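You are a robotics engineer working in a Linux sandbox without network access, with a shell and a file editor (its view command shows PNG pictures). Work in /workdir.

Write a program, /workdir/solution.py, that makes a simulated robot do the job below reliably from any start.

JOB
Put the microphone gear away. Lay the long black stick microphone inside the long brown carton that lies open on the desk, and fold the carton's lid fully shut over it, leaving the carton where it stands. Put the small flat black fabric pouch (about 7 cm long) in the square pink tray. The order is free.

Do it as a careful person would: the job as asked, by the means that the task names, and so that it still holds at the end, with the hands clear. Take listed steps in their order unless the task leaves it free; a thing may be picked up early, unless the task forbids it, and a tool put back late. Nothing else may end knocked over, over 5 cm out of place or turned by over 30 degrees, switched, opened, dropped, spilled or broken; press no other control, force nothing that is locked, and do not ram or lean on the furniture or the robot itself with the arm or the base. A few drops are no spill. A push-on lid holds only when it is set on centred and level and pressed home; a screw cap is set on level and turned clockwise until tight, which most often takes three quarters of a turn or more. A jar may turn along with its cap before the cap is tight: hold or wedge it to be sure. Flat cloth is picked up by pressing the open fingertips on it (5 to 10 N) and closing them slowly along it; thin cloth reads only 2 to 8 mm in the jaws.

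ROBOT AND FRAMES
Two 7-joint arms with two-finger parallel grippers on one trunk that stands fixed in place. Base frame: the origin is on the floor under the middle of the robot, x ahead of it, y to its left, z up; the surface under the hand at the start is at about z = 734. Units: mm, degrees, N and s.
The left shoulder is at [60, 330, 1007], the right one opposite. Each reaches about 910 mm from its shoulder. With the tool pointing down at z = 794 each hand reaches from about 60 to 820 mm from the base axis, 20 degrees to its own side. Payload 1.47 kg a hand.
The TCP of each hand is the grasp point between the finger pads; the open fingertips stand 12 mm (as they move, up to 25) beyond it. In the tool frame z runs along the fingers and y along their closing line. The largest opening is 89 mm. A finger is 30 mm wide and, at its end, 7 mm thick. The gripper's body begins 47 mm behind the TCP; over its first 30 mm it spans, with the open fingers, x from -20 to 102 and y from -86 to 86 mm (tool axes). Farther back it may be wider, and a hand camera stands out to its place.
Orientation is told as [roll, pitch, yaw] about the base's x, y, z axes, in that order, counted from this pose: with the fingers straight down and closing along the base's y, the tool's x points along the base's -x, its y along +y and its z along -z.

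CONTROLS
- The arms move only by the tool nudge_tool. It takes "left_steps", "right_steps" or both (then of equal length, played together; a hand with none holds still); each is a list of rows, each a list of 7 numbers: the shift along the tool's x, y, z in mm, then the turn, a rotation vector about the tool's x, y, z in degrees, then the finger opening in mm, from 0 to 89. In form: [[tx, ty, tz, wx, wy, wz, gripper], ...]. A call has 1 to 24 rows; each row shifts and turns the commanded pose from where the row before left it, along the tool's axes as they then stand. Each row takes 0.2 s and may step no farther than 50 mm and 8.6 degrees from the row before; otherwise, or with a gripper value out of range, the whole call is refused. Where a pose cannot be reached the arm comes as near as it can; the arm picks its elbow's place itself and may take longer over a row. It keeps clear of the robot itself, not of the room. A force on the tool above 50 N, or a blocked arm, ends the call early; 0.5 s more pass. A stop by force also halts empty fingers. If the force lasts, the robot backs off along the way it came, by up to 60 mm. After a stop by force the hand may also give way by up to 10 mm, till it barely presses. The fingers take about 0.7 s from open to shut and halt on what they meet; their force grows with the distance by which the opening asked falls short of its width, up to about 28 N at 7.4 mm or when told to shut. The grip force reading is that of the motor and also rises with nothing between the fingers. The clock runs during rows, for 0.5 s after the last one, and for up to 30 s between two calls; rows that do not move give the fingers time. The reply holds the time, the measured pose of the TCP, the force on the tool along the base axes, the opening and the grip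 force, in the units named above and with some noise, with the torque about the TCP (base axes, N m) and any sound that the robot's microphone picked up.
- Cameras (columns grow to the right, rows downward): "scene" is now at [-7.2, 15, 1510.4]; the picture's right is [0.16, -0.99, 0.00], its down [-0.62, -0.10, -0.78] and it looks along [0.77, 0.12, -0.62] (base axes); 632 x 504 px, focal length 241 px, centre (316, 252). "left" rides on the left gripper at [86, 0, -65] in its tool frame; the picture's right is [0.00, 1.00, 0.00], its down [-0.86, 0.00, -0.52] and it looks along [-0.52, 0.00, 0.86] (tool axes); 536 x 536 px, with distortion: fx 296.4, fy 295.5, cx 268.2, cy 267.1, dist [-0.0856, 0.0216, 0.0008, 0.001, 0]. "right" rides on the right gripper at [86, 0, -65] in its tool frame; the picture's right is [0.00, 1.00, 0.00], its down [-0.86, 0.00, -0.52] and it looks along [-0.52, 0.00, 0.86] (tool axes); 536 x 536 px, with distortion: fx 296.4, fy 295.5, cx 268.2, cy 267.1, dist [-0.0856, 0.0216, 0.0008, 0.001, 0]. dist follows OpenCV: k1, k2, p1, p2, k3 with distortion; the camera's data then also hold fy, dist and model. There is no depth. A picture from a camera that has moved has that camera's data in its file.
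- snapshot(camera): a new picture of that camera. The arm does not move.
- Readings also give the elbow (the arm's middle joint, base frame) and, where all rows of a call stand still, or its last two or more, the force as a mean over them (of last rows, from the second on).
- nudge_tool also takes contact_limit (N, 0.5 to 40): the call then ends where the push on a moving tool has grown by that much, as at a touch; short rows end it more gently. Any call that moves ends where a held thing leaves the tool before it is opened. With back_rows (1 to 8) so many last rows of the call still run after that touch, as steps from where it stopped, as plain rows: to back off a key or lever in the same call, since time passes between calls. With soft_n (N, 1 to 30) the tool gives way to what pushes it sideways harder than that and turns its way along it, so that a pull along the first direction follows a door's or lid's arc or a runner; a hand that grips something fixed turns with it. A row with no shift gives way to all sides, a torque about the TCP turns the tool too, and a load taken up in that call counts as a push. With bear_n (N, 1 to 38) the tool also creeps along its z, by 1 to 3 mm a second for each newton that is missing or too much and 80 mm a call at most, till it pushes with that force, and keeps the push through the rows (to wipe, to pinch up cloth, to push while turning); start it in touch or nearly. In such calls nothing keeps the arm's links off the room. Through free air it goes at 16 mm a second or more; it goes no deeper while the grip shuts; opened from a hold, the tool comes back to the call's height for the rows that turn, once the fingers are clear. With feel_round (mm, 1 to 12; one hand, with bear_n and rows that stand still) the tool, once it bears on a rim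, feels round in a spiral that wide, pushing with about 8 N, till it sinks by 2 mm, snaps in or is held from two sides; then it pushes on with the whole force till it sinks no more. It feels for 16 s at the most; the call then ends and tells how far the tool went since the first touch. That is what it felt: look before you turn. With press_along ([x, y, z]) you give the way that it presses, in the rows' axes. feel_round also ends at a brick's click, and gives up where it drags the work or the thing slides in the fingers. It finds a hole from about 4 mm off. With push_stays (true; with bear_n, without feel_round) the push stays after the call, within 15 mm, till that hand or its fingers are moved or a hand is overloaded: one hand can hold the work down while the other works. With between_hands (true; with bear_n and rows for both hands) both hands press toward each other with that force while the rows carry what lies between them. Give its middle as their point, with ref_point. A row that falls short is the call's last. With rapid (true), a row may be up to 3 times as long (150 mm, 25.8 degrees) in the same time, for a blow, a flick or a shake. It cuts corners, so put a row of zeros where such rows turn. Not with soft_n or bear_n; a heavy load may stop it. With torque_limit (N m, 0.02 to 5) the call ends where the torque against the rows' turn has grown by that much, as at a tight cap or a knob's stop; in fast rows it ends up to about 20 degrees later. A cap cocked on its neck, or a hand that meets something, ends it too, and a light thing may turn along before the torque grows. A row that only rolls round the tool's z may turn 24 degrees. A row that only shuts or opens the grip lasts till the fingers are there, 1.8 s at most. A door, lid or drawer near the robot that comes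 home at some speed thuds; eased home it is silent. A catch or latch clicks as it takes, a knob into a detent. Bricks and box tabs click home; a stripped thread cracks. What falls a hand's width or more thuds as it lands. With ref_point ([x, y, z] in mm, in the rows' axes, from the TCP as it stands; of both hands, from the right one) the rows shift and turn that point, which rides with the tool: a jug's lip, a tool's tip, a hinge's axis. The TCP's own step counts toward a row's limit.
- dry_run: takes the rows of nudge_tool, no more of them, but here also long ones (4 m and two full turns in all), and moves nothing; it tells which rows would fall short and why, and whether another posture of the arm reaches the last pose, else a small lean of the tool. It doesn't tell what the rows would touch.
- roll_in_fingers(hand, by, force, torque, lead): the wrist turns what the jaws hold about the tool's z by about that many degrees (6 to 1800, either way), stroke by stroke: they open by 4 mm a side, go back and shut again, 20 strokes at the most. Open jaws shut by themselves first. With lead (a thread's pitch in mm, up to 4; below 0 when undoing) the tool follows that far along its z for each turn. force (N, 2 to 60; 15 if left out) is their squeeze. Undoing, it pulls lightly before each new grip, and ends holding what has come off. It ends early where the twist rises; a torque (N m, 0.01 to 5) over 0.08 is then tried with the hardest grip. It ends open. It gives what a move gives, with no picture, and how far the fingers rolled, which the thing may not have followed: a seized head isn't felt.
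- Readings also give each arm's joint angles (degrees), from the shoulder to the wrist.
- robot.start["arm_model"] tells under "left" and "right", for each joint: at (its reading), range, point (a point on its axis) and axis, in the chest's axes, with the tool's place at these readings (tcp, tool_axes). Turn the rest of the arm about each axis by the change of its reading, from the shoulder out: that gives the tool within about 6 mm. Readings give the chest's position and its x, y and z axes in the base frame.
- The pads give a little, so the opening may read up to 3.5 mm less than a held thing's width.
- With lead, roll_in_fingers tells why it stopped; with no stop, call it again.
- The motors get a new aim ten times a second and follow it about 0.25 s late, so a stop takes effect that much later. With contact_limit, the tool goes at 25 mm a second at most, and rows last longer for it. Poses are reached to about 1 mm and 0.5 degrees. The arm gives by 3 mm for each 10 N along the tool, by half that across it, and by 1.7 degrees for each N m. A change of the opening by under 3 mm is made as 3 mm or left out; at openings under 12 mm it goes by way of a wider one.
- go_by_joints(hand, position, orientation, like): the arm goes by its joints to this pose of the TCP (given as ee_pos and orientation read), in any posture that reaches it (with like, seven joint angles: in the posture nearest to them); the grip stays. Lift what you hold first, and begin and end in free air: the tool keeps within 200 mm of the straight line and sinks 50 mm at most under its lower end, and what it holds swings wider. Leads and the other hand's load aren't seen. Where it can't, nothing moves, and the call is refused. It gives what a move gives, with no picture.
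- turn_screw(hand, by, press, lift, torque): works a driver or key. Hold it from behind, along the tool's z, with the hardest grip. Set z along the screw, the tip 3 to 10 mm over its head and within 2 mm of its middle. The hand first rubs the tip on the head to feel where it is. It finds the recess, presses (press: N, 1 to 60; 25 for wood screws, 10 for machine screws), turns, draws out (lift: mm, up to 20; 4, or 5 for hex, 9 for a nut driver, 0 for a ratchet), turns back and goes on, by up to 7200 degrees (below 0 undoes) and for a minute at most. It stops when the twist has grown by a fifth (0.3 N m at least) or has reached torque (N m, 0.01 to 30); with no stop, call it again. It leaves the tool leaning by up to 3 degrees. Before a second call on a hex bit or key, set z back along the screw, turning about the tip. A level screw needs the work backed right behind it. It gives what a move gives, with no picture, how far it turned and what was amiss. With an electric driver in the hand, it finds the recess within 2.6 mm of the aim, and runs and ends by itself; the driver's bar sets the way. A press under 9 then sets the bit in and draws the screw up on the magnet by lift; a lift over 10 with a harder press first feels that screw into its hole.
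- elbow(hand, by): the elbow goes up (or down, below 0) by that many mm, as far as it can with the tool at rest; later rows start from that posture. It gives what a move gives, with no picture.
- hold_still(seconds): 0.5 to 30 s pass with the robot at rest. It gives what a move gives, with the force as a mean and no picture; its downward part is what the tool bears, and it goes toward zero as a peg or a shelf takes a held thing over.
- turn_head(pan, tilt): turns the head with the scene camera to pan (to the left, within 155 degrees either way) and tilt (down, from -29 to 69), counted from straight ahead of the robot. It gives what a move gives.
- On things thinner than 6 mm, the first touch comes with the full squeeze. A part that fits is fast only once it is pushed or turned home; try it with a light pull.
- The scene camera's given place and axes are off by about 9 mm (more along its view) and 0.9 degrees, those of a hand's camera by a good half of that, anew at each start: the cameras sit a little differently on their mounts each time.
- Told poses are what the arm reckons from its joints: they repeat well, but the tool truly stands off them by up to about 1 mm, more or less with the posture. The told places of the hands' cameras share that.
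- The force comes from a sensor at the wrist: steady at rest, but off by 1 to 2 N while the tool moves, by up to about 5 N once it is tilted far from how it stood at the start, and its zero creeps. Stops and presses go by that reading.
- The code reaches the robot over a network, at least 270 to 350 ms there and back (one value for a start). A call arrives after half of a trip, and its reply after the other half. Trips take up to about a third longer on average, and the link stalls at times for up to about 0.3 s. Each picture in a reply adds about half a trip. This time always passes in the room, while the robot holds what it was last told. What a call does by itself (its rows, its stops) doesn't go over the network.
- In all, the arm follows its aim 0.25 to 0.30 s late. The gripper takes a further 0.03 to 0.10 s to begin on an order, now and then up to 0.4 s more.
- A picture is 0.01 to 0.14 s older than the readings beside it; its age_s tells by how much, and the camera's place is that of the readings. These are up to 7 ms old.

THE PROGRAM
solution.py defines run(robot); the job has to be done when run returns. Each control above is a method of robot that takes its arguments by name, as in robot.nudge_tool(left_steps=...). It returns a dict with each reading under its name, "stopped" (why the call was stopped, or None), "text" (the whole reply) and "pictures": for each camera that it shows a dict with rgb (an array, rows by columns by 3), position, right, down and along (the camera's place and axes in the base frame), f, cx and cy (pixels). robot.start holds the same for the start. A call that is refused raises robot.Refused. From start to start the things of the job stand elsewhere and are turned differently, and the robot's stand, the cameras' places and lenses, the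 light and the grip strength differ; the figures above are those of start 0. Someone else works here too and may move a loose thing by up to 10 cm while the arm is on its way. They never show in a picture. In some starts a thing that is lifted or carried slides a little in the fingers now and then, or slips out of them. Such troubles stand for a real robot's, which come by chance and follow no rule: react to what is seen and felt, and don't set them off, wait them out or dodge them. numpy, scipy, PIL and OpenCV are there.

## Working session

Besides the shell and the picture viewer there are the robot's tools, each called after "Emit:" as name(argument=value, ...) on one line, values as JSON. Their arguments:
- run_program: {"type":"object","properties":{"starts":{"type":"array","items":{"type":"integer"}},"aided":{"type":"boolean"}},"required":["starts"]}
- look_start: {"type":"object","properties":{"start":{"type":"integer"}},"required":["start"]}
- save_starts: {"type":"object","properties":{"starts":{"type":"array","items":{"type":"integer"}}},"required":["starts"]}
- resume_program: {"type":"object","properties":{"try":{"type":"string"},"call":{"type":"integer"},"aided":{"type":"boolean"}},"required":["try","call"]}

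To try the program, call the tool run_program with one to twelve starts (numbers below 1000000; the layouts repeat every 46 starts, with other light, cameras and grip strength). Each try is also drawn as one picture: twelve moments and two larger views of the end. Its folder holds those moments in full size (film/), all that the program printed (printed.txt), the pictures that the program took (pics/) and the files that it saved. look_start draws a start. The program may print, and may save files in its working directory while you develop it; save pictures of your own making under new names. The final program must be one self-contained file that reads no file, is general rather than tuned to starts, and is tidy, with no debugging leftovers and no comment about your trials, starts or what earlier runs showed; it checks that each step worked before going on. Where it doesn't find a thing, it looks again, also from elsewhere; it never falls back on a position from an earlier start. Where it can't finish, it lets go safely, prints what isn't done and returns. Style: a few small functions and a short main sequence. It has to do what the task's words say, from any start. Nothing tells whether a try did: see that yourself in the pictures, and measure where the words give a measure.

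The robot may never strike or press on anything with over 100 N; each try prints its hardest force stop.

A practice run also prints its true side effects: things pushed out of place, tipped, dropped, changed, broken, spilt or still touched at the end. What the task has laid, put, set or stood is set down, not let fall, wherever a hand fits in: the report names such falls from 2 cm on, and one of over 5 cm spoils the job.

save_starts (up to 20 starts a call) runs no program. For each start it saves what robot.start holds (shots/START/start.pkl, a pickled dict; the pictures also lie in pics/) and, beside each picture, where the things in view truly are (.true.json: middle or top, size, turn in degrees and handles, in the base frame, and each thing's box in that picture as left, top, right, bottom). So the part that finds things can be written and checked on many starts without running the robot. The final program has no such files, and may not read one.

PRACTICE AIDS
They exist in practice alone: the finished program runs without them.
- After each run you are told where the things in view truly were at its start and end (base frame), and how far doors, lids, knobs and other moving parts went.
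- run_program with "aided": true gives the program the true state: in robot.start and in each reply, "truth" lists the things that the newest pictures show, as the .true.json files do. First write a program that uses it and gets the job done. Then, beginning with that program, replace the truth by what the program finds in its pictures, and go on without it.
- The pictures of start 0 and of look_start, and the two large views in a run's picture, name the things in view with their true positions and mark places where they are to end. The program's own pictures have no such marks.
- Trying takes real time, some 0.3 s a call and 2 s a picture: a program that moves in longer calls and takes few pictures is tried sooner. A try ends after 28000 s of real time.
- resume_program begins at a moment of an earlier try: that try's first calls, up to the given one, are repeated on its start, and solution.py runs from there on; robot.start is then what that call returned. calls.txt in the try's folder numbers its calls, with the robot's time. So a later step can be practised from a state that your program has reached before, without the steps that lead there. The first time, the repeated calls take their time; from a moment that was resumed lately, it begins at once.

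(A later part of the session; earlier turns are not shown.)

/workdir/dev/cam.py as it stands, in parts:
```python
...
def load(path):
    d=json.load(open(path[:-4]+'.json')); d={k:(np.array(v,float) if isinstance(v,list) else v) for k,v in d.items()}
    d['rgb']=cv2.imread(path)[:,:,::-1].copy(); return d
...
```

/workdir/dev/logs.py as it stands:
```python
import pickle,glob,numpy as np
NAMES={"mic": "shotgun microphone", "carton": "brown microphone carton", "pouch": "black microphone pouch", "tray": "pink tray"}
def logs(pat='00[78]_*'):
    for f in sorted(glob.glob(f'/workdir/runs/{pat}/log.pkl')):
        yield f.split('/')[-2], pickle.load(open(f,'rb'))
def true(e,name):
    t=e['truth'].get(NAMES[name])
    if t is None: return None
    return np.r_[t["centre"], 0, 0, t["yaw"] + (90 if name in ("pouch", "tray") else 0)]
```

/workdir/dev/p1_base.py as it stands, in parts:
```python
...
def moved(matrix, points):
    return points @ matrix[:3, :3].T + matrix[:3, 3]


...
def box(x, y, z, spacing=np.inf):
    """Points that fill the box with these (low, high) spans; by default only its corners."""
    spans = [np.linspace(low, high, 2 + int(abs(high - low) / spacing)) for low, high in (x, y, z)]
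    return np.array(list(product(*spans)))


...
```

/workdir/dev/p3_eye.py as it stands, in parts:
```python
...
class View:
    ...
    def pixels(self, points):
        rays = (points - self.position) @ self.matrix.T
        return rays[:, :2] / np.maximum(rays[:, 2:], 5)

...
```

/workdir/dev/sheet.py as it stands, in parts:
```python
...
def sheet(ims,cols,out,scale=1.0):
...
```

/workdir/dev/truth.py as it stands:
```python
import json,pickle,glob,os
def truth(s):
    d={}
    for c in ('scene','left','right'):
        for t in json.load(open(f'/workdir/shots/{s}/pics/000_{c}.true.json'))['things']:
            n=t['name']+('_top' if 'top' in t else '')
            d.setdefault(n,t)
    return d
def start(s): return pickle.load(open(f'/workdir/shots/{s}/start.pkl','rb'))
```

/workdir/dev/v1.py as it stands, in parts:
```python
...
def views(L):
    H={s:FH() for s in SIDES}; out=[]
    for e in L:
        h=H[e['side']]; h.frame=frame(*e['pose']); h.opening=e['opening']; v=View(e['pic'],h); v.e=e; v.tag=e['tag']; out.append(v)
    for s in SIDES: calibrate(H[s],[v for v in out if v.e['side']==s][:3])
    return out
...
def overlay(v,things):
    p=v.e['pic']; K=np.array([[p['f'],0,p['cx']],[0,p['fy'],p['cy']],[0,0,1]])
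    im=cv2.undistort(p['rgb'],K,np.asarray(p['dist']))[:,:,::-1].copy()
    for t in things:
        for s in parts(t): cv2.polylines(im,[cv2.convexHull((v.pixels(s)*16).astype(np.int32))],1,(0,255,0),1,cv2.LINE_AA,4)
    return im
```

```bash
cd /workdir/dev; cat v1.py; cat s4.py; cat t11.py; ls ../runs
```

```text
import sys,time
src=''.join(open('/workdir/dev/'+f).read() for f in('p1_base.py','p2_hand.py','p3_eye.py')); exec(src)
from logs import *
from sheet import sheet
np.set_printoptions(suppress=True,precision=1,linewidth=200)
class FH:
    def __init__(s): s.camera_shift=np.zeros(3)
def views(L):
    H={s:FH() for s in SIDES}; out=[]
    for e in L:
        h=H[e['side']]; h.frame=frame(*e['pose']); h.opening=e['opening']; v=View(e['pic'],h); v.e=e; v.tag=e['tag']; out.append(v)
    for s in SIDES: calibrate(H[s],[v for v in out if v.e['side']==s][:3])
    return out
FULL={'mic':'microphone','carton':'carton','pouch':'pouch','tray':'tray'}
def tthing(e,n):
    p=true(e,n)
    if n=='mic' and p[2]<750: p[2]=748.5
    return Thing(FULL[n],p,e['truth']['brown microphone carton lid']['now'])
def overlay(v,things):
    p=v.e['pic']; K=np.array([[p['f'],0,p['cx']],[0,p['fy'],p['cy']],[0,0,1]])
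    im=cv2.undistort(p['rgb'],K,np.asarray(p['dist']))[:,:,::-1].copy()
    for t in things:
        for s in parts(t): cv2.polylines(im,[cv2.convexHull((v.pixels(s)*16).astype(np.int32))],1,(0,255,0),1,cv2.LINE_AA,4)
    return im
from v1 import *
ims=[]
for spec in sys.argv[1:]:
    run,i,name=spec.split(':'); i=int(i)
    L=pickle.load(open(f'/workdir/runs/{run}/log.pkl','rb')); v=views(L[:6]+[L[i-1]])[6]
    t=tthing(v.e,name); c=tthing(v.e,'carton'); c=c._replace(lid=0 if c.lid<45 else c.lid)
    cov=[] if name=='carton' else parts(c)[1:]
    e=v.evidence(KINDS[t.name].colour,cov); S=[(v,e)]; f=fit(t,S)
    im=overlay(v,[f])[:440]; cv2.putText(im,'%s %.2f g%.0f y%.0f'%(spec[4:],agreement(f,S)[0],gap(f.pose,t.pose),f.pose[5]-t.pose[5]),(5,25),0,0.8,(0,0,255),2)
    ims.append(np.vstack([im,np.dstack([(e*127+128).astype(np.uint8)]*3)[:440]]))
sheet(ims,6,'a.png',0.6)
from v1 import *
def sc(f,S):
    a=agreement(f,S); return a[0]*a[1]**2
def feats(thing,sights):
    solids=parts(thing); T=np.zeros(9)
    for view,ev in sights:
        rim=int(1+1500/np.linalg.norm(thing.pose[:3]-view.position))
        w,filled=view.silhouette(solids,5*rim)
        near,far=(cv2.dilate(filled,np.ones((2*k+1,2*k+1))) for k in(rim,4*rim))
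        c,o=np.maximum(ev[w],0),np.maximum(-ev[w],0); l=view.light[w]
        whole=cv2.contourArea(cv2.convexHull(view.pixels(np.concatenate(solids)).astype(np.float32)))
        T+=[np.vdot(c,near),np.vdot(c*l,near),np.vdot(c,far-near),np.vdot(c+o,far-near),np.vdot(c+o,filled)/(whole+1),np.vdot((c+o)*np.minimum(l,1),far-near),np.vdot(c+o,filled),np.vdot(o*view.ground[w],far-near),np.vdot(c,filled)]
    return np.r_[agreement(thing,sights),T[1]/(T[0]+1),T[2]/(T[3]+1),T[5]/(T[3]+1),T[4],T[0]/(T[6]+1)]
R=[]
for n,L in logs(sys.argv[1]):
    V=views(L); idx=[i for i,v in enumerate(V) if v.tag=='survey']
    for k in range(0,min(len(idx),int(sys.argv[2])*4),4):
        W=[V[i] for i in idx[k:k+4]]; e=W[-1].e; cov=parts(tthing(e,'carton'))[1:]
        for v in W: v.add_ground(parts(tthing(e,'carton'))+parts(tthing(e,'tray')))
        for name in ('mic','pouch'):
            t=tthing(e,name)
            S=[(v,v.evidence('black',cov)) for v in W]
            F=sorted((fit(g,[s]) for s in S for g in guesses(t.name,*s)),key=lambda f:sc(f,S))
            F=[fit(f,S) for f in [f for f in F if gap(f.pose,t.pose)>80][-5:]]; F=sorted([f for f in F if gap(f.pose,t.pose)>80],key=lambda f:sc(f,S))[-2:]
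            if name=='pouch' or tthing(e,'carton').lid>45: R.append((name,1,n,fit(t,S).pose[:2],feats(fit(t,S),S)))
            for f in F: R.append((name,0,n,f.pose[:2],feats(f,S)))
            if tthing(e,'carton').lid>45: cov=cov+parts(t)
pickle.dump(R,open(sys.argv[3],'wb'))
004_start0
005_start0
006_start4
007_start0
007_start2
007_start4
008_start14
008_start15
008_start16
008_start22
008_start23
008_start3
008_start36
008_start7
008_start8
008_start9
009_start26
009_start3
009_start6
009_start7
010_start1
010_start10
010_start11
010_start13
010_start17
010_start20
010_start21
010_start27
010_start29
010_start33
010_start45
010_start5
```

```bash
cd /workdir/dev; cat logs.py sheet.py; for s in 1 10 5 33; do echo "== $s"; cut -c1-260 ../runs/010_start$s/out.txt | head -48; done
```

```text
import pickle,glob,numpy as np
NAMES={"mic": "shotgun microphone", "carton": "brown microphone carton", "pouch": "black microphone pouch", "tray": "pink tray"}
def logs(pat='00[78]_*'):
    for f in sorted(glob.glob(f'/workdir/runs/{pat}/log.pkl')):
        yield f.split('/')[-2], pickle.load(open(f,'rb'))
def true(e,name):
    t=e['truth'].get(NAMES[name])
    if t is None: return None
    return np.r_[t["centre"], 0, 0, t["yaw"] + (90 if name in ("pouch", "tray") else 0)]
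import sys,cv2,numpy as np
from truth import *
def sheet(ims,cols,out,scale=1.0):
    ims=[cv2.resize(i,None,fx=scale,fy=scale,interpolation=cv2.INTER_AREA if scale<1 else cv2.INTER_CUBIC) for i in ims]
    h=max(i.shape[0] for i in ims); w=max(i.shape[1] for i in ims)
    rows=(len(ims)+cols-1)//cols
    S=np.zeros((rows*h,cols*w,3),np.uint8)
    for k,i in enumerate(ims):
        S[k//cols*h:k//cols*h+i.shape[0],k%cols*w:k%cols*w+i.shape[1]]=i
    cv2.imwrite(out,S)
== 1
SURVEY 6 car [509, 321, 752, 0, 0, 267] lid 120 err [-2.9, 1.8, 0.0, 0.1]; tra [798, -121, 749, 0, 0, 0] err [-1.6, -0.6, 0.0, 0.1]; mic [639, -137, 748, 0, 0, 281] err [-1.5, 0.3, 0.5, 0.6]; pou [515, -110, 754, 0, 0, 72] err [0.5, 1.1, 0.0, 3.6] False False 
 plan microphone carton left 3.5 [3.4, -2.0, 14.1, -8.4, 17.8, 177.4] [-3.4, 0.3, 13.1, 9.5, 17.8, 2.9]
  again 7 mic [639, -136, 748, 0, 0, 281] err [-1.4, 1.3, 0.5, 0.9] 0.96
  again 8 mic [639, -136, 748, 0, 0, 281] err [-0.7, 1.1, 0.5, 0.8] 0.88
  feel left 2.4 [637.9, -139.3, 765.0, -8.5, 17.9, 97.8] op 42.4
  hold 29.6
  again 9 car [508, 318, 752, 0, 0, 268] lid 126 err [-4.4, -0.6, 0.0, 0.7] 0.99
  again 10 car [511, 318, 752, 0, 0, 267] lid 116 err [-1.1, -1.2, 0.0, -0.1] 0.98
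  hold 29.2
  stopped: stopped in row 19 (left hand): the force on the tool changed by as much as was asked; the commanded pose now lies on the row's line, as far along as the tool got [511.1, 320.4, 769.8, 9.4, 17.7, -90.0] 29.2
  feel left 7.7 [511.1, 320.4, 769.8, 9.4, 17.7, -90.0] op 29.2
SURVEY 14 car [507, 322, 752, 0, 0, 267] lid 121 err [-3.1, 2.7, 0.0, 0.2]; tra [798, -122, 749, 0, 0, 180] err [-1.5, -1.6, 0.0, -0.0]; mic [510, 324, 748, 0, 0, 88] err [-2.7, 5.4, -3.5, -0.5]; pou [515, -110, 754, 0, 0, 71] err [0.4, 1.3, 0.0, 3.2] True Fal
TROUBLE in find_again the carton is not where it was
SURVEY 19 car [507, 321, 752, 0, 0, 268] lid 121 err [-2.6, 2.5, 0.0, 0.5]; tra [800, -121, 749, 0, 0, 180] err [0.0, -1.4, 0.0, -0.1]; mic [510, 323, 748, 0, 0, 88] err [-2.7, 3.9, -3.5, -0.4]; pou [518, -109, 754, 0, 0, 65] err [3.5, 1.7, 0.0, -3.0] True Fal
 plan pouch tray right 2.3 [-4.6, 0.0, 14.3, 0.0, 18.0, 180.0] [19.0, 2.4, 22.3, 0.0, 18.0, 30.0]
TROUBLE in find_again the pouch is not where it was
SURVEY 24 car [507, 321, 752, 0, 0, 267] lid 119 err [-2.8, 1.9, 0.0, 0.3]; tra [799, -119, 749, 0, 0, 180] err [-1.1, 1.5, 0.0, 0.2]; mic [511, 326, 748, 0, 0, 88] err [-2.4, 6.6, -3.5, 0.3]; pou [515, -111, 754, 0, 0, 71] err [0.4, 0.2, 0.0, 3.2] True False 
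TROUBLE in find_again the carton is not where it was
SURVEY 29 car [507, 321, 752, 0, 0, 267] lid 121 err [-2.9, 2.4, 0.0, 0.3]; tra [799, -122, 749, 0, 0, 0] err [-1.5, -1.7, 0.0, -0.1]; mic [511, 324, 748, 0, 0, 87] err [-2.3, 4.5, -3.5, -0.7]; pou [515, -110, 754, 0, 0, 72] err [0.5, 1.1, 0.0, 3.5] True False
 plan pouch tray right 2.3 [-4.6, 0.0, 14.3, 0.0, 18.0, 180.0] [-19.0, -2.3, 22.3, 0.0, 18.0, -150.0]
TROUBLE in find_again the pouch is not where it was
SURVEY 34 car [508, 322, 752, 0, 0, 267] lid 121 err [-2.4, 2.7, 0.0, 0.4]; tra [800, -121, 749, 0, 0, 0] err [-0.4, -0.8, 0.0, 0.0]; mic [511, 323, 748, 0, 0, 88] err [-2.4, 3.8, -3.5, -0.4]; pou [516, -108, 754, 0, 0, 70] err [1.4, 3.0, 0.0, 2.2] True False 
TROUBLE in find_again the carton is not where it was
SURVEY 39 car [508, 321, 752, 0, 0, 267] lid 119 err [-2.2, 2.1, 0.0, 0.3]; tra [798, -118, 749, 0, 0, 180] err [-2.3, 2.2, 0.0, 0.3]; mic [511, 326, 748, 0, 0, 88] err [-2.3, 6.6, -3.5, 0.3]; pou [516, -110, 754, 0, 0, 70] err [1.1, 0.7, 0.0, 2.0] True False 
 plan pouch tray right 2.3 [-4.6, 0.0, 14.3, 0.0, 18.0, 180.0] [19.0, 2.3, 22.3, 0.0, 18.0, 30.0]
  again 40 pou [518, -113, 754, 0, 0, 73] err [3.5, -2.3, 0.0, 4.7] 0.65
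  again 41 pou [515, -112, 754, 0, 0, 67] err [0.1, -1.2, 0.0, -1.4] 0.85
  feel right 0.7 [513.4, -116.8, 768.9, 0.1, 17.8, -113.4] op 24.8
  hold 10.8
TROUBLE in find_again the tray is not where it was
  stopped: stopped in row 6 (right hand): the force on the tool changed by as much as was asked; the commanded pose now lies on the row's line, as far along as the tool got [512.1, -117.2, 769.0, -0.1, 18.0, -113.6] 10.8
  feel right 4.0 [512.1, -117.2, 769.0, -0.1, 18.0, -113.6] op 10.8
SURVEY 46 car [507, 321, 752, 0, 0, 267] lid 121 err [-2.9, 2.4, 0.0, 0.2]; tra [799, -122, 749, 0, 0, 180] err [-1.4, -1.9, 0.0, -0.3]; mic [511, 324, 748, 0, 0, 88] err [-2.0, 5.1, -3.5, -0.4]; pou [515, -111, 754, 0, 0, 71] err [0.2, 0.9, 0.0, 4.6] True Fal
TROUBLE in find_again the carton is not where it was
SURVEY 51 car [508, 321, 752, 0, 0, 268] lid 121 err [-2.4, 2.4, 0.0, 0.5]; tra [800, -121, 749, 0, 0, 0] err [-0.3, -1.1, 0.0, 0.2]; mic [510, 322, 748, 0, 0, 88] err [-2.6, 2.9, -3.5, -0.3]; pou [518, -111, 754, 0, 0, 64] err [3.0, 1.5, 0.0, -2.4] True False
 plan pouch tray right 2.3 [-4.6, 0.0, 14.3, 0.0, 18.0, 180.0] [-19.0, -2.3, 22.3, 0.0, 18.0, -150.0]
TROUBLE in find_again the pouch is not where it was
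SURVEY 56 car [507, 321, 752, 0, 0, 267] lid 119 err [-2.6, 2.0, 0.0, 0.4]; tra [798, -118, 749, 0, 0, 180] err [-2.2, 2.3, 0.0, 0.1]; mic [510, 326, 748, 0, 0, 88] err [-2.7, 7.3, -3.5, 0.3]; pou [515, -111, 754, 0, 0, 69] err [0.4, 0.9, 0.0, 3.5] True False 
TROUBLE in find_again the carton is not where it was
SURVEY 61 car [507, 321, 752, 0, 0, 267] lid 121 err [-2.9, 2.4, 0.0, 0.4]; tra [799, -120, 749, 0, 0, 181] err [-1.4, -0.5, 0.0, 0.6]; mic [511, 324, 748, 0, 0, 88] err [-2.5, 4.6, -3.5, -0.2]; pou [515, -111, 754, 0, 0, 70] err [0.3, 0.9, 0.0, 4.1] True Fals
 plan pouch tray right 2.3 [-4.6, 0.0, 14.3, 0.0, 18.0, 180.0] [19.0, 2.2, 22.3, 0.0, 18.0, 30.0]
TROUBLE in find_again the pouch is not where it was
SURVEY 66 car [507, 322, 752, 0, 0, 267] lid 121 err [-2.5, 2.6, 0.0, 0.4]; tra [800, -121, 749, 0, 0, 180] err [0.1, -1.1, 0.0, 0.0]; mic [511, 323, 748, 0, 0, 88] err [-2.4, 3.5, -3.5, -0.2]; pou [518, -111, 754, 0, 0, 63] err [2.8, 1.3, 0.0, -3.1] True Fals
TROUBLE in find_again the carton is not where it was
SURVEY 71 car [508, 321, 752, 0, 0, 267] lid 119 err [-2.4, 1.9, 0.0, 0.4]; tra [798, -118, 749, 0, 0, 0] err [-2.3, 2.3, 0.0, 0.3]; mic [511, 326, 748, 0, 0, 88] err [-2.4, 6.8, -3.5, 0.5]; pou [515, -111, 754, 0, 0, 70] err [0.0, 0.9, 0.0, 4.0] True False ed
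 plan pouch tray right 2.3 [-4.6, 0.0, 14.3, 0.0, 18.0, 180.0] [-19.0, -2.2, 22.3, 0.0, 18.0, -150.0]
TROUBLE in find_again the pouch is not where it was
SURVEY 76 car [507, 321, 752, 0, 0, 267] lid 121 err [-3.2, 2.4, 0.0, 0.4]; tra [798, -121, 749, 0, 0, 0] err [-1.8, -0.8, 0.0, 0.2]; mic [510, 324, 748, 0, 0, 88] err [-2.8, 5.0, -3.5, -0.0]; pou [515, -110, 754, 0, 0, 70] err [0.1, 1.6, 0.0, 4.3] True False 
== 10
SURVEY 6 car [498, 371, 752, 0, 0, 326] lid 114 err [0.1, 7.4, 0.0, -0.4]; tra [751, -170, 749, 0, 0, 0] err [1.4, 0.1, 0.0, 0.3]; mic [587, 0, 748, 0, 0, 34] err [1.3, -0.9, 0.5, 2.6]; pou [434, 47, 754, 0, 0, 144] err [1.8, 0.9, 0.0, -3.0] False False edge 3
 plan microphone carton left 0.9 [8.0, 0.0, 15.0, 0.0, 0.0, 180.0] [8.0, 0.2, 13.8, -9.0, 0.0, 180.0]
  again 7 mic [584, 0, 748, 0, 0, 30] err [-1.9, -1.3, 0.5, -0.5] 0.88
  again 8 mic [584, -1, 748, 0, 0, 31] err [-2.2, -1.7, 0.5, 0.2] 0.89
  feel left 0.8 [590.3, 3.0, 764.0, 0.0, -0.1, -148.9] op 41.6
  hold 28.8
  again 9 car [498, 366, 752, 0, 0, 326] lid 119 err [-0.0, 1.8, 0.0, -0.5] 1.00
  again 10 car [498, 366, 752, 0, 0, 325] lid 113 err [0.2, 2.2, 0.0, -0.6] 1.00
  hold 28.8
  stopped: stopped in row 19 (left hand): the force on the tool changed by as much as was asked; the commanded pose now lies on the row's line, as far along as the tool got [504.5, 361.1, 767.8, -8.7, -0.2, 145.4] 28.8
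  feel left 5.0 [504.5, 361.1, 767.8, -8.7, -0.2, 145.4] op 28.8
SURVEY 14 car [498, 373, 752, 0, 0, 326] lid 113 err [0.3, 7.5, 0.0, -0.5]; tra [751, -170, 749, 0, 0, 0] err [1.4, -0.2, 0.0, 0.1]; mic [500, 371, 748, 0, 0, 325] err [-0.9, 5.4, -3.5, 0.3]; pou [434, 47, 754, 0, 0, 144] err [1.8, 0.9, 0.0, -2.7] True False e
  again 15 car [496, 375, 752, 0, 0, 321] lid 122 err [-1.6, 10.1, 0.0, -5.1] 0.56
TROUBLE in find_again the carton is not where it was
SURVEY 20 car [498, 371, 752, 0, 0, 326] lid 117 err [-0.4, 5.6, 0.0, -0.4]; tra [752, -172, 749, 0, 0, 0] err [1.8, -1.5, 0.0, 0.2]; mic [500, 371, 748, 0, 0, 325] err [-1.5, 5.2, -3.5, 0.1]; pou [434, 50, 754, 0, 0, 141] err [2.3, 3.7, 0.0, -6.5] True False 
 plan pouch tray right 2.2 [4.6, 0.0, 14.3, 0.0, 18.0, 0.0] [-19.6, 0.0, 22.3, 0.0, 18.0, 180.0]
  again 21 pou [432, 46, 754, 0, 0, 143] err [-0.2, -0.4, 0.0, -3.5] 0.58
  again 22 pou [432, 45, 754, 0, 0, 145] err [-0.4, -0.6, 0.0, -2.1] 0.77
  feel right 0.7 [427.4, 47.9, 767.8, 0.0, 18.0, 144.8] op 24.9
  hold 10.8
  again 23 tra [751, -171, 749, 0, 0, 0] err [1.0, -1.4, 0.0, -0.5] 0.87
  again 24 tra [751, -171, 749, 0, 0, 0] err [0.8, -0.8, 0.0, 0.0] 0.91
  hold 10.8
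  feel right 3.4 [731.1, -170.5, 771.7, -0.2, 18.0, 179.8] op 10.8
SURVEY 28 car [497, 370, 752, 0, 0, 326] lid 117 err [-0.6, 5.2, 0.0, -0.4]; tra [752, -171, 749, 0, 0, 0] err [2.1, -1.4, 0.0, -0.0]; mic [500, 371, 748, 0, 0, 325] err [-1.3, 5.0, -3.5, 0.1]; pou [738, -173, 754, 0, 0, 1] err [1.9, -3.2, -4.0, 0.9] True Fals
TROUBLE in find_again the carton is not where it was
SURVEY 33 car [497, 372, 752, 0, 0, 325] lid 157 err [-1.0, 6.9, 0.0, -0.7]; tra [751, -168, 749, 0, 0, 180] err [1.2, 1.6, 0.0, 0.2]; mic [500, 373, 748, 0, 0, 325] err [-1.0, 6.7, -3.5, 0.4]; pou [739, -170, 754, 0, 0, 0] err [3.3, 0.4, -4.0, -0.1] True Fals
TROUBLE in find_again the carton is not where it was
SURVEY 38 car [498, 372, 752, 0, 0, 325] lid 114 err [0.0, 7.4, 0.0, -0.5]; tra [752, -170, 749, 0, 0, 180] err [1.8, -0.3, 0.0, 0.1]; mic [500, 371, 748, 0, 0, 325] err [-1.0, 5.4, -3.5, 0.3]; pou [740, -172, 754, 0, 0, 1] err [3.8, -2.1, -4.0, 1.5] True Fals
TROUBLE in find_again the carton is not where it was
SURVEY 43 car [498, 370, 752, 0, 0, 326] lid 117 err [-0.4, 5.1, 0.0, -0.5]; tra [752, -171, 749, 0, 0, 180] err [2.2, -1.4, 0.0, -0.1]; mic [500, 371, 748, 0, 0, 325] err [-1.0, 5.0, -3.5, 0.1]; pou [738, -173, 754, 0, 0, 0] err [2.1, -3.1, -4.0, 0.3] True Fa
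  again 44 car [495, 373, 752, 0, 0, 322] lid 122 err [-3.3, 8.4, 0.0, -3.8] 0.57
TROUBLE in find_again the carton is not where it was
SURVEY 49 car [497, 372, 752, 0, 0, 325] lid 157 err [-1.0, 7.1, 0.0, -0.7]; tra [751, -168, 749, 0, 0, 180] err [1.3, 1.9, 0.0, 0.4]; mic [501, 372, 748, 0, 0, 325] err [-0.4, 6.4, -3.5, 0.5]; pou [739, -170, 754, 0, 0, 180] err [3.2, -0.1, -4.0, 0.1] True Fa
TROUBLE in find_again the carton is not where it was
SURVEY 54 car [498, 372, 752, 0, 0, 326] lid 114 err [0.0, 7.2, 0.0, -0.4]; tra [752, -170, 749, 0, 0, 180] err [1.5, 0.2, 0.0, 0.1]; mic [500, 371, 748, 0, 0, 326] err [-1.3, 5.4, -3.5, 0.6]; pou [740, -172, 754, 0, 0, 2] err [3.9, -1.5, -4.0, 1.9] True False
TROUBLE in find_again the carton is not where it was
SURVEY 59 car [497, 371, 752, 0, 0, 326] lid 117 err [-0.5, 5.5, 0.0, -0.5]; tra [752, -172, 749, 0, 0, 180] err [2.3, -1.6, 0.0, 0.0]; mic [500, 371, 748, 0, 0, 325] err [-1.3, 5.2, -3.5, 0.2]; pou [738, -173, 754, 0, 0, 0] err [2.1, -3.3, -4.0, -0.3] True Fa
  again 60 car [496, 375, 752, 0, 0, 321] lid 121 err [-1.6, 10.3, 0.0, -5.2] 0.56
TROUBLE in find_again the carton is not where it was
SURVEY 65 car [497, 372, 752, 0, 0, 325] lid 157 err [-1.2, 6.7, 0.0, -0.7]; tra [751, -168, 749, 0, 0, 180] err [1.2, 1.9, 0.0, 0.4]; mic [501, 372, 748, 0, 0, 325] err [-0.5, 6.0, -3.5, 0.5]; pou [739, -169, 754, 0, 0, -1] err [3.0, 0.6, -4.0, -0.6] True Fal
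TROUBLE in find_again the carton is not where it was
SURVEY 70 car [498, 373, 752, 0, 0, 326] lid 114 err [-0.2, 7.6, 0.0, -0.4]; tra [752, -170, 749, 0, 0, 0] err [1.8, 0.1, 0.0, -0.1]; mic [500, 372, 748, 0, 0, 325] err [-1.3, 5.7, -3.5, 0.5]; pou [739, -172, 754, 0, 0, 2] err [3.2, -1.7, -4.0, 2.0] True False
  again 71 car [494, 371, 752, 0, 0, 323] lid 122 err [-3.5, 6.1, 0.0, -3.0] 0.61
TROUBLE in find_again the carton is not where it was
SURVEY 76 car [498, 370, 752, 0, 0, 326] lid 117 err [-0.3, 5.4, 0.0, -0.4]; tra [752, -171, 749, 0, 0, 0] err [1.7, -1.4, 0.0, -0.0]; mic [500, 371, 748, 0, 0, 325] err [-1.3, 5.0, -3.5, 0.1]; pou [738, -173, 754, 0, 0, 180] err [2.3, -3.3, -4.0, -0.0] True F
TROUBLE in find_again the carton is not where it was
SURVEY 81 car [497, 372, 752, 0, 0, 325] lid 157 err [-1.0, 6.9, 0.0, -0.7]; tra [751, -168, 749, 0, 0, 0] err [1.4, 2.2, 0.0, 0.4]; mic [501, 372, 748, 0, 0, 326] err [-0.4, 6.3, -3.5, 0.5]; pou [739, -170, 754, 0, 0, 1] err [3.2, 0.4, -4.0, 0.7] True False e
== 5
SURVEY 6 car [511, 218, 752, 0, 0, 1] lid 119 err [1.1, 1.5, 0.0, 0.7]; tra [751, -223, 749, 0, 0, 0] err [1.1, -3.4, 0.0, -0.2]; mic [458, -283, 748, 0, 0, 34] err [0.9, -3.4, 0.5, -0.7]; pou [468, -162, 754, 0, 0, 81] err [3.5, -2.8, 0.0, 1.4] False False ed
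 plan microphone carton right 1.5 [8.0, 0.0, 15.0, 0.0, 0.0, 180.0] [8.0, 0.2, 13.8, -9.0, 0.0, 180.0]
  again 7 mic [461, -285, 748, 0, 0, 36] err [4.3, -4.8, 0.5, 1.0] 0.88
  again 8 mic [459, -283, 748, 0, 0, 35] err [1.9, -3.3, 0.5, 0.2] 0.87
  feel right 1.6 [465.7, -279.3, 762.0, 0.0, -0.3, -145.0] op 42.6
  hold 28.9
  again 9 car [509, 211, 752, 0, 0, -2] lid 116 err [-0.7, -4.6, 0.0, -1.7] 0.99
  again 10 car [510, 216, 752, 0, 0, 0] lid 106 err [0.2, -0.3, 0.0, 0.1] 0.99
  hold 28.9
  stopped: stopped in row 19 (right hand): the force on the tool changed by as much as was asked; the commanded pose now lies on the row's line, as far along as the tool got [517.0, 215.8, 768.4, -9.0, -0.1, -179.9] 28.9
  feel right 5.7 [517.0, 215.8, 768.4, -9.0, -0.1, -179.9] op 28.9
SURVEY 14 car [511, 217, 752, 0, 0, 1] lid 119 err [1.6, 1.9, 0.0, 0.6]; tra [751, -223, 749, 0, 0, 180] err [1.2, -2.9, 0.0, 0.0]; mic [510, 220, 748, 0, 0, 360] err [-0.4, 2.4, -3.5, -0.1]; pou [469, -162, 754, 0, 0, 81] err [3.8, -2.8, 0.0, 1.1] True False 
  again 15 car [510, 214, 752, 0, 0, 0] lid 117 err [0.7, -0.8, 0.0, 0.5] 0.98
  again 16 car [510, 214, 752, 0, 0, 0] lid 119 err [0.7, -0.8, 0.0, 0.5] 0.99
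  feel left 0.5 [508.7, 317.4, 830.8, -0.1, -0.3, 90.4] op 0.0
  stopped: stopped in row 4 (left hand): the force on the tool changed by as much as was asked; the commanded pose now lies on the row's line, as far along as the tool got [509.6, 200.3, 796.2, -0.1, 0.2, 90.3] 0.0
  feel left 4.2 [509.6, 200.3, 796.2, -0.1, 0.2, 90.3] op 0.0
SURVEY 20 car [510, 216, 752, 0, 0, 0] lid 0 err [1.2, 1.1, 0.0, 0.3]; tra [751, -223, 749, 0, 0, 180] err [0.9, -3.0, 0.0, -0.1]; pou [469, -162, 754, 0, 0, 81] err [3.8, -2.7, 0.0, 0.7] True True edge 400.0
 plan pouch tray right 1.6 [-4.6, 0.0, 14.3, 0.0, 18.0, 180.0] [19.6, 0.0, 22.3, -0.0, 18.0, -0.0]
  again 21 pou [471, -158, 754, 0, 0, 86] err [5.8, 0.7, 0.0, 6.2] 0.92
  again 22 pou [465, -158, 754, 0, 0, 78] err [0.2, 0.8, 0.0, -1.7] 0.88
  feel right 1.5 [464.3, -163.3, 769.7, 0.3, 18.0, -101.4] op 24.7
  hold 10.6
  again 23 tra [754, -225, 749, 0, 0, 181] err [4.2, -5.0, 0.0, 0.8] 0.93
  again 24 tra [752, -222, 749, 0, 0, 180] err [1.7, -2.2, 0.0, 0.1] 0.92
  hold 10.6
  stopped: stopped in row 15 (right hand): the force on the tool changed by as much as was asked; the commanded pose now lies on the row's line, as far along as the tool got [732.6, -221.1, 785.1, 0.2, 18.2, -179.9] 10.6
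  feel right 16.9 [732.6, -221.1, 785.1, 0.2, 18.2, -179.9] op 10.6
  stopped: stopped in row 3 (right hand): the force on the tool changed by as much as was asked; the commanded pose now lies on the row's line, as far along as the tool got [464.1, -162.8, 786.2, -0.1, 18.0, -101.8] 10.6
  feel right 20.9 [464.1, -162.8, 786.2, -0.1, 18.0, -101.8] op 10.6
SURVEY 28 car [510, 216, 752, 0, 0, 181] lid 0 err [1.3, 1.4, 0.0, 0.6]; tra [752, -225, 749, 0, 0, 180] err [1.1, -4.6, 0.0, 0.1]; pou [471, -160, 754, 0, 0, 76] err [5.0, -2.4, 0.0, -1.9] True True edge 400.0
 plan pouch tray right 1.5 [-4.6, 0.0, 14.3, 0.0, 18.0, 180.0] [19.6, -0.0, 22.3, -0.0, 18.0, -0.0]
  again 29 pou [472, -157, 754, 0, 0, 84] err [6.0, 0.9, 0.0, 5.8] 0.95
  again 30 pou [467, -157, 754, 0, 0, 77] err [0.5, 0.9, 0.0, -1.5] 0.87
  feel right 0.7 [466.0, -161.9, 768.1, 0.1, 17.6, -103.3] op 24.3
  hold 10.6
  again 31 tra [754, -225, 749, 0, 0, 181] err [3.4, -4.8, 0.0, 0.6] 0.92
  again 32 tra [752, -222, 749, 0, 0, 180] err [1.1, -2.0, 0.0, 0.1] 0.92
  hold 10.6
  stopped: stopped in row 16 (right hand): the force on the tool changed by as much as was asked; the commanded pose now lies on the row's line, as far along as the tool got [732.5, -221.8, 781.5, 0.1, 18.1, -179.8] 10.6
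  feel right 13.2 [732.5, -221.8, 781.5, 0.1, 18.1, -179.8] op 10.6
  stopped: stopped in row 5 (right hand): the force on the tool changed by as much as was asked; the commanded pose now lies on the row's line, as far along as the tool got [465.5, -161.2, 777.9, 0.3, 18.0, -103.8] 10.6
  feel right 12.6 [465.5, -161.2, 777.9, 0.3, 18.0, -103.8] op 10.6
SURVEY 36 car [512, 216, 752, 0, 0, 0] lid 0 err [2.6, 0.7, 0.0, 0.1]; tra [752, -223, 749, 0, 0, 180] err [1.4, -3.2, 0.0, -0.4]; pou [471, -158, 754, 0, 0, 77] err [3.2, -0.9, 0.0, 0.7] True True edge 400.0
 plan pouch tray right 1.5 [-4.6, 0.0, 14.3, 0.0, 18.0, 180.0] [19.6, 0.1, 22.3, -0.0, 18.0, -0.0]
  again 37 pou [474, -156, 754, 0, 0, 84] err [6.4, 0.7, 0.0, 8.4] 0.94
  again 38 pou [468, -156, 754, 0, 0, 74] err [-0.0, 1.1, 0.0, -2.0] 0.88
  feel right 0.5 [466.9, -160.3, 767.8, 0.2, 18.1, -106.1] op 25.1
== 33
SURVEY 6 car [510, 257, 752, 0, 0, 101] lid 120 err [0.3, 1.4, 0.0, 0.6]; tra [752, -222, 749, 0, 0, 0] err [2.1, -1.7, 0.0, 0.1]; mic [473, -333, 748, 0, 0, 307] err [2.8, -3.3, 0.5, -0.9]; pou [420, 29, 754, 0, 0, 119] err [2.2, -1.2, 0.0, -3.8] False False 
 plan microphone carton left 4.7 [-14.6, 0.0, 14.3, 0.0, 18.0, 180.0] [14.6, 0.3, 13.1, 9.5, 17.8, 2.9]
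  again 7 mic [470, -329, 748, 0, 0, 308] err [0.2, 1.1, 0.5, -0.2] 0.88
  again 8 mic [470, -329, 748, 0, 0, 308] err [0.2, 0.9, 0.5, -0.3] 0.88
  feel left 0.7 [461.7, -318.0, 763.0, 0.1, 18.0, 127.6] op 41.7
  hold 28.8
  again 9 car [515, 256, 752, 0, 0, 101] lid 123 err [5.5, -0.1, 0.0, 0.5] 0.99
  again 10 car [512, 256, 752, 0, 0, 100] lid 116 err [1.6, -0.5, 0.0, 0.4] 0.99
  hold 28.8
  stopped: stopped in row 18 (left hand): the force on the tool changed by as much as was asked; the commanded pose now lies on the row's line, as far along as the tool got [508.8, 269.3, 767.2, 9.3, 17.5, 103.2] 28.8
  feel left 5.1 [508.8, 269.3, 767.2, 9.3, 17.5, 103.2] op 28.8
SURVEY 14 car [512, 258, 752, 0, 0, 100] lid 120 err [-0.1, 0.7, 0.0, 0.1]; tra [752, -221, 749, 0, 0, 1] err [2.1, -1.4, 0.0, 0.5]; mic [510, 258, 748, 0, 0, 280] err [0.9, 2.4, -3.5, -0.1]; pou [421, 28, 754, 0, 0, 119] err [2.6, -1.6, 0.0, -3.8] True False 
  again 15 car [511, 258, 752, 0, 0, 100] lid 119 err [-1.4, 0.9, 0.0, 0.1] 0.99
  again 16 car [511, 258, 752, 0, 0, 100] lid 118 err [-1.4, 0.8, 0.0, 0.2] 0.98
  feel left 0.8 [408.6, 238.7, 830.4, 0.0, -0.2, -169.7] op 0.0
  stopped: stopped in row 4 (left hand): the force on the tool changed by as much as was asked; the commanded pose now lies on the row's line, as far along as the tool got [524.6, 259.9, 796.5, 0.0, -0.2, -169.6] 0.0
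  feel left 4.5 [524.6, 259.9, 796.5, 0.0, -0.2, -169.6] op 0.0
SURVEY 20 car [513, 259, 752, 0, 0, 100] lid 0 err [0.5, 1.5, 0.0, -0.0]; tra [752, -222, 749, 0, 0, 0] err [2.3, -1.5, 0.0, 0.0]; pou [420, 29, 754, 0, 0, 120] err [2.1, -1.1, 0.0, -3.3] True True edge 400.0
 plan pouch tray right 1.9 [-4.6, 0.0, 14.3, 0.0, 18.0, 180.0] [-19.6, 0.0, 22.3, 0.0, 18.0, 180.0]
  again 21 pou [418, 30, 754, 0, 0, 124] err [0.3, -0.1, 0.0, 0.6] 0.85
  again 22 pou [418, 30, 754, 0, 0, 124] err [0.2, 0.1, 0.0, 0.8] 0.89
  feel right 0.3 [420.8, 26.1, 768.5, 0.3, 17.8, -56.3] op 24.9
  hold 10.9
  again 23 tra [753, -225, 749, 0, 0, 1] err [3.1, -4.7, 0.0, 1.3] 0.57
  again 24 tra [751, -222, 749, 0, 0, 0] err [1.0, -1.9, 0.0, 0.4] 0.93
  hold 10.9
  stopped: stopped in row 15 (right hand): the force on the tool changed by as much as was asked; the commanded pose now lies on the row's line, as far along as the tool got [731.9, -222.3, 787.2, -0.2, 18.2, -179.9] 10.9
  feel right 18.9 [731.9, -222.3, 787.2, -0.2, 18.2, -179.9] op 10.9
  stopped: stopped in row 3 (right hand): the force on the tool changed by as much as was asked; the commanded pose now lies on the row's line, as far along as the tool got [420.7, 25.8, 786.2, -0.1, 17.8, -56.2] 10.9
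  feel right 20.9 [420.7, 25.8, 786.2, -0.1, 17.8, -56.2] op 10.9
SURVEY 28 car [513, 259, 752, 0, 0, 100] lid 0 err [1.1, 2.4, 0.0, 0.4]; tra [753, -223, 749, 0, 0, 0] err [1.8, -3.1, 0.0, 0.4]; pou [420, 32, 754, 0, 0, 118] err [2.1, 0.5, 0.0, -5.9] True True edge 390.0
 plan pouch tray right 1.9 [-4.6, 0.0, 14.3, 0.0, 18.0, 180.0] [-19.6, 0.1, 22.3, 0.0, 18.0, 180.0]
  again 29 pou [417, 30, 754, 0, 0, 121] err [-0.6, -0.7, 0.0, -2.6] 0.85
  again 30 pou [418, 31, 754, 0, 0, 124] err [0.3, 0.4, 0.0, 0.3] 0.90
  feel right 0.6 [420.9, 27.4, 767.7, 0.0, 18.1, -55.7] op 24.4
  hold 10.9
  again 31 tra [754, -224, 749, 0, 0, 2] err [3.0, -4.0, 0.0, 1.5] 0.69
  again 32 tra [752, -222, 749, 0, 0, 0] err [1.1, -2.4, 0.0, 0.5] 0.92
  hold 10.9
  stopped: stopped in row 16 (right hand): the force on the tool changed by as much as was asked; the commanded pose now lies on the row's line, as far along as the tool got [733.3, -222.4, 781.4, 0.1, 17.8, -179.3] 10.9
  feel right 13.2 [733.3, -222.4, 781.4, 0.1, 17.8, -179.3] op 10.9
  stopped: stopped in row 4 (right hand): the force on the tool changed by as much as was asked; the commanded pose now lies on the row's line, as far along as the tool got [421.9, 28.2, 784.4, -0.1, 18.2, -55.9] 10.9
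  feel right 19.2 [421.9, 28.2, 784.4, -0.1, 18.2, -55.9] op 10.9
SURVEY 36 car [512, 258, 752, 0, 0, 100] lid 0 err [-0.2, 1.5, 0.0, -0.1]; tra [754, -222, 749, 0, 0, 180] err [2.0, -2.1, 0.0, 0.2]; pou [420, 34, 754, 0, 0, 122] err [0.6, 1.0, 0.0, -1.6] True True edge 390.0
 plan pouch tray right 2.0 [-4.6, 0.0, 14.3, 0.0, 18.0, 180.0] [19.6, -0.1, 22.3, -0.0, 18.0, -0.0]
  again 37 pou [419, 34, 754, 0, 0, 126] err [0.1, 0.5, 0.0, 1.7] 0.86
  again 38 pou [419, 34, 754, 0, 0, 125] err [0.2, 0.7, 0.0, 0.9] 0.89
  feel right 0.6 [422.2, 29.7, 768.7, 0.2, 18.3, -55.2] op 24.4
```

```bash
cd /workdir/dev; cat > s5.py <<'E'
from v1 import *
ims=[]
for spec in sys.argv[1:]:
    run,i=spec.split(':'); i=int(i)
    L=pickle.load(open(f'/workdir/runs/{run}/log.pkl','rb')); v=views(L[:6]+[L[i-1]])[6]
    im=overlay(v,[]); half=v.opening/2
    for side in (1,-1):
        for b in (np.r_[box((-15,15),(half-1,half+9),(-26,-15)),box((-17,17),(half-1,half+15),(-15,30))],box((-17,17),(half-1,half+34),(13,40)),box((-22,22),(0,half+53),(33,47))):
            s=moved(v.frame,b*[1,side,1]); cv2.polylines(im,[cv2.convexHull((v.pixels(s)*16).astype(np.int32))],1,(0,255,0),1,cv2.LINE_AA,4)
    cv2.line(im,(0,440),(536,440),(0,0,255),1)
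    cv2.putText(im,'%s op%.0f'%(spec[4:],v.opening),(5,25),0,0.8,(0,0,255),2); ims.append(im)
sheet(ims,3,'a.png',0.9)
E
python s5.py 010_start1:15 010_start1:20 010_start1:7 010_start1:9 010_start1:42 010_start1:3
```

```text
(no output)
```

View /workdir/dev/a.png

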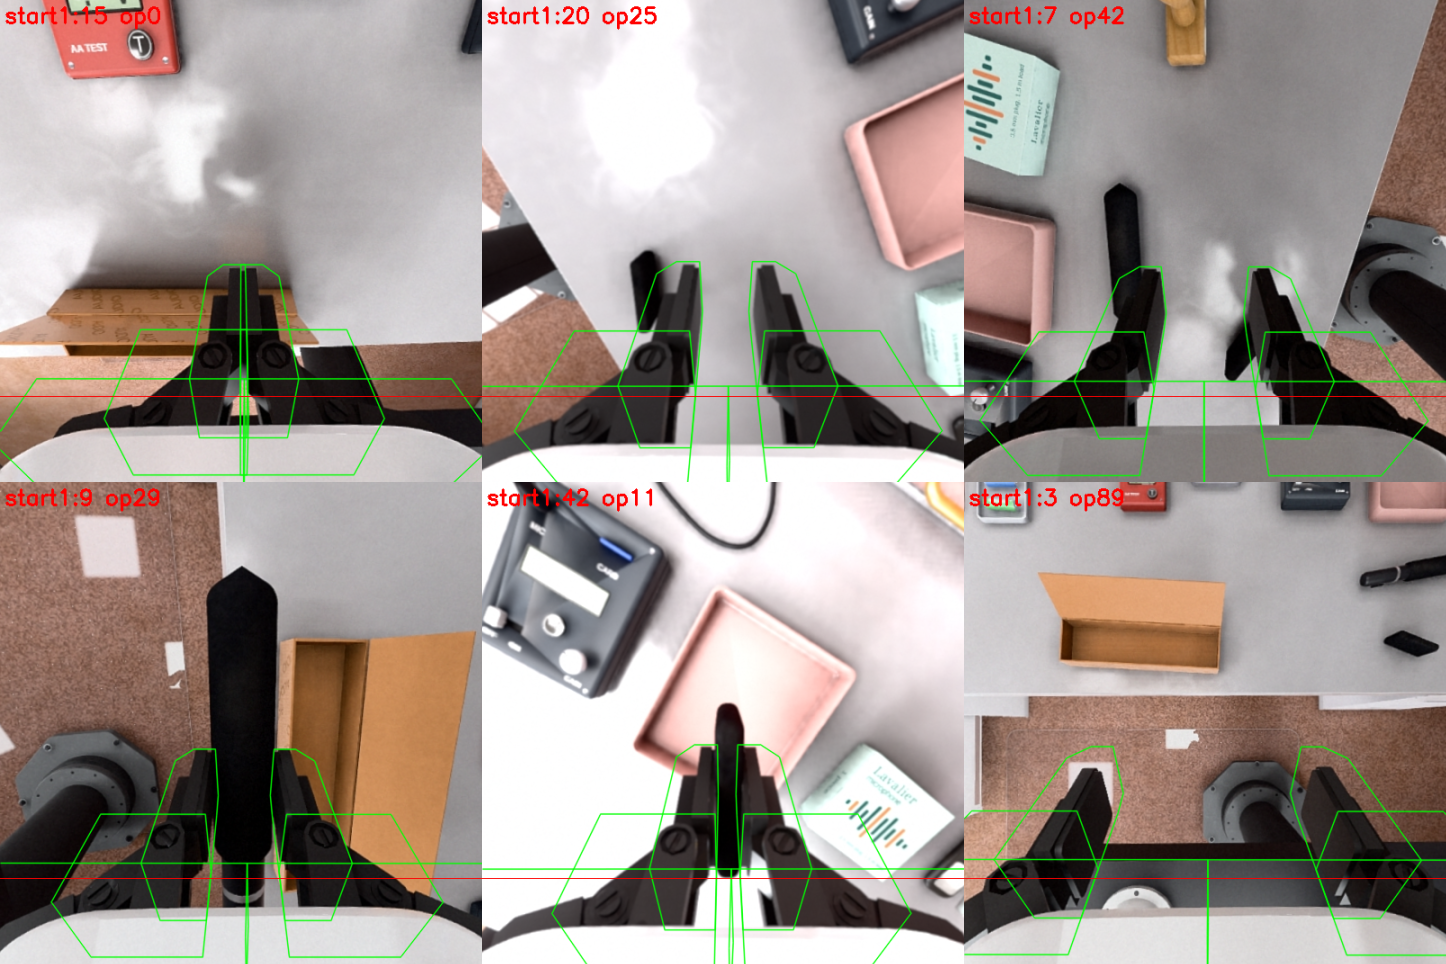

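```bash
cd /workdir/dev; python - <<'E'
import pickle,glob,json,numpy as np
L=pickle.load(open('../runs/010_start1/log.pkl','rb'))
print(L[-1]['truth']['brown microphone carton lid'])
tops={}
for f in glob.glob('../shots/*/pics/*scene*.true.json'):
    d=json.load(open(f)); d=d if isinstance(d,list) else d.get('things',d)
    for t in d:
        if 'centre' in t and 'size' in t: tops.setdefault(t['name'],[]).append(t['centre'][2]+t['size'][2]/2-734)
for k,v in sorted(tops.items(),key=lambda kv:-max(kv[1]))[:12]: print(k,len(v),round(max(v)))
E
```

```text
{'name': 'brown microphone carton lid', 'centre': [560.0, 317.0, 802.0], 'handles': [[575.0, 316.0, 828.0]], 'moves': 'turns', 'axis': [0.05, 1.0, 0.0], 'pivot': [544.0, 318.0, 772.0], 'now': 120.5, 'shut_open': [0.0, 170.0]}
label printer 2 130
rubber stamp 25 78
desk microphone plug 14 57
black microphone pouch 50 40
brown microphone carton 50 36
memory card 10 33
stapler 3 32
battery charger 3 30
pink tray 21 30
voice recorder 23 30
shotgun microphone 50 28
battery tester 24 28
```

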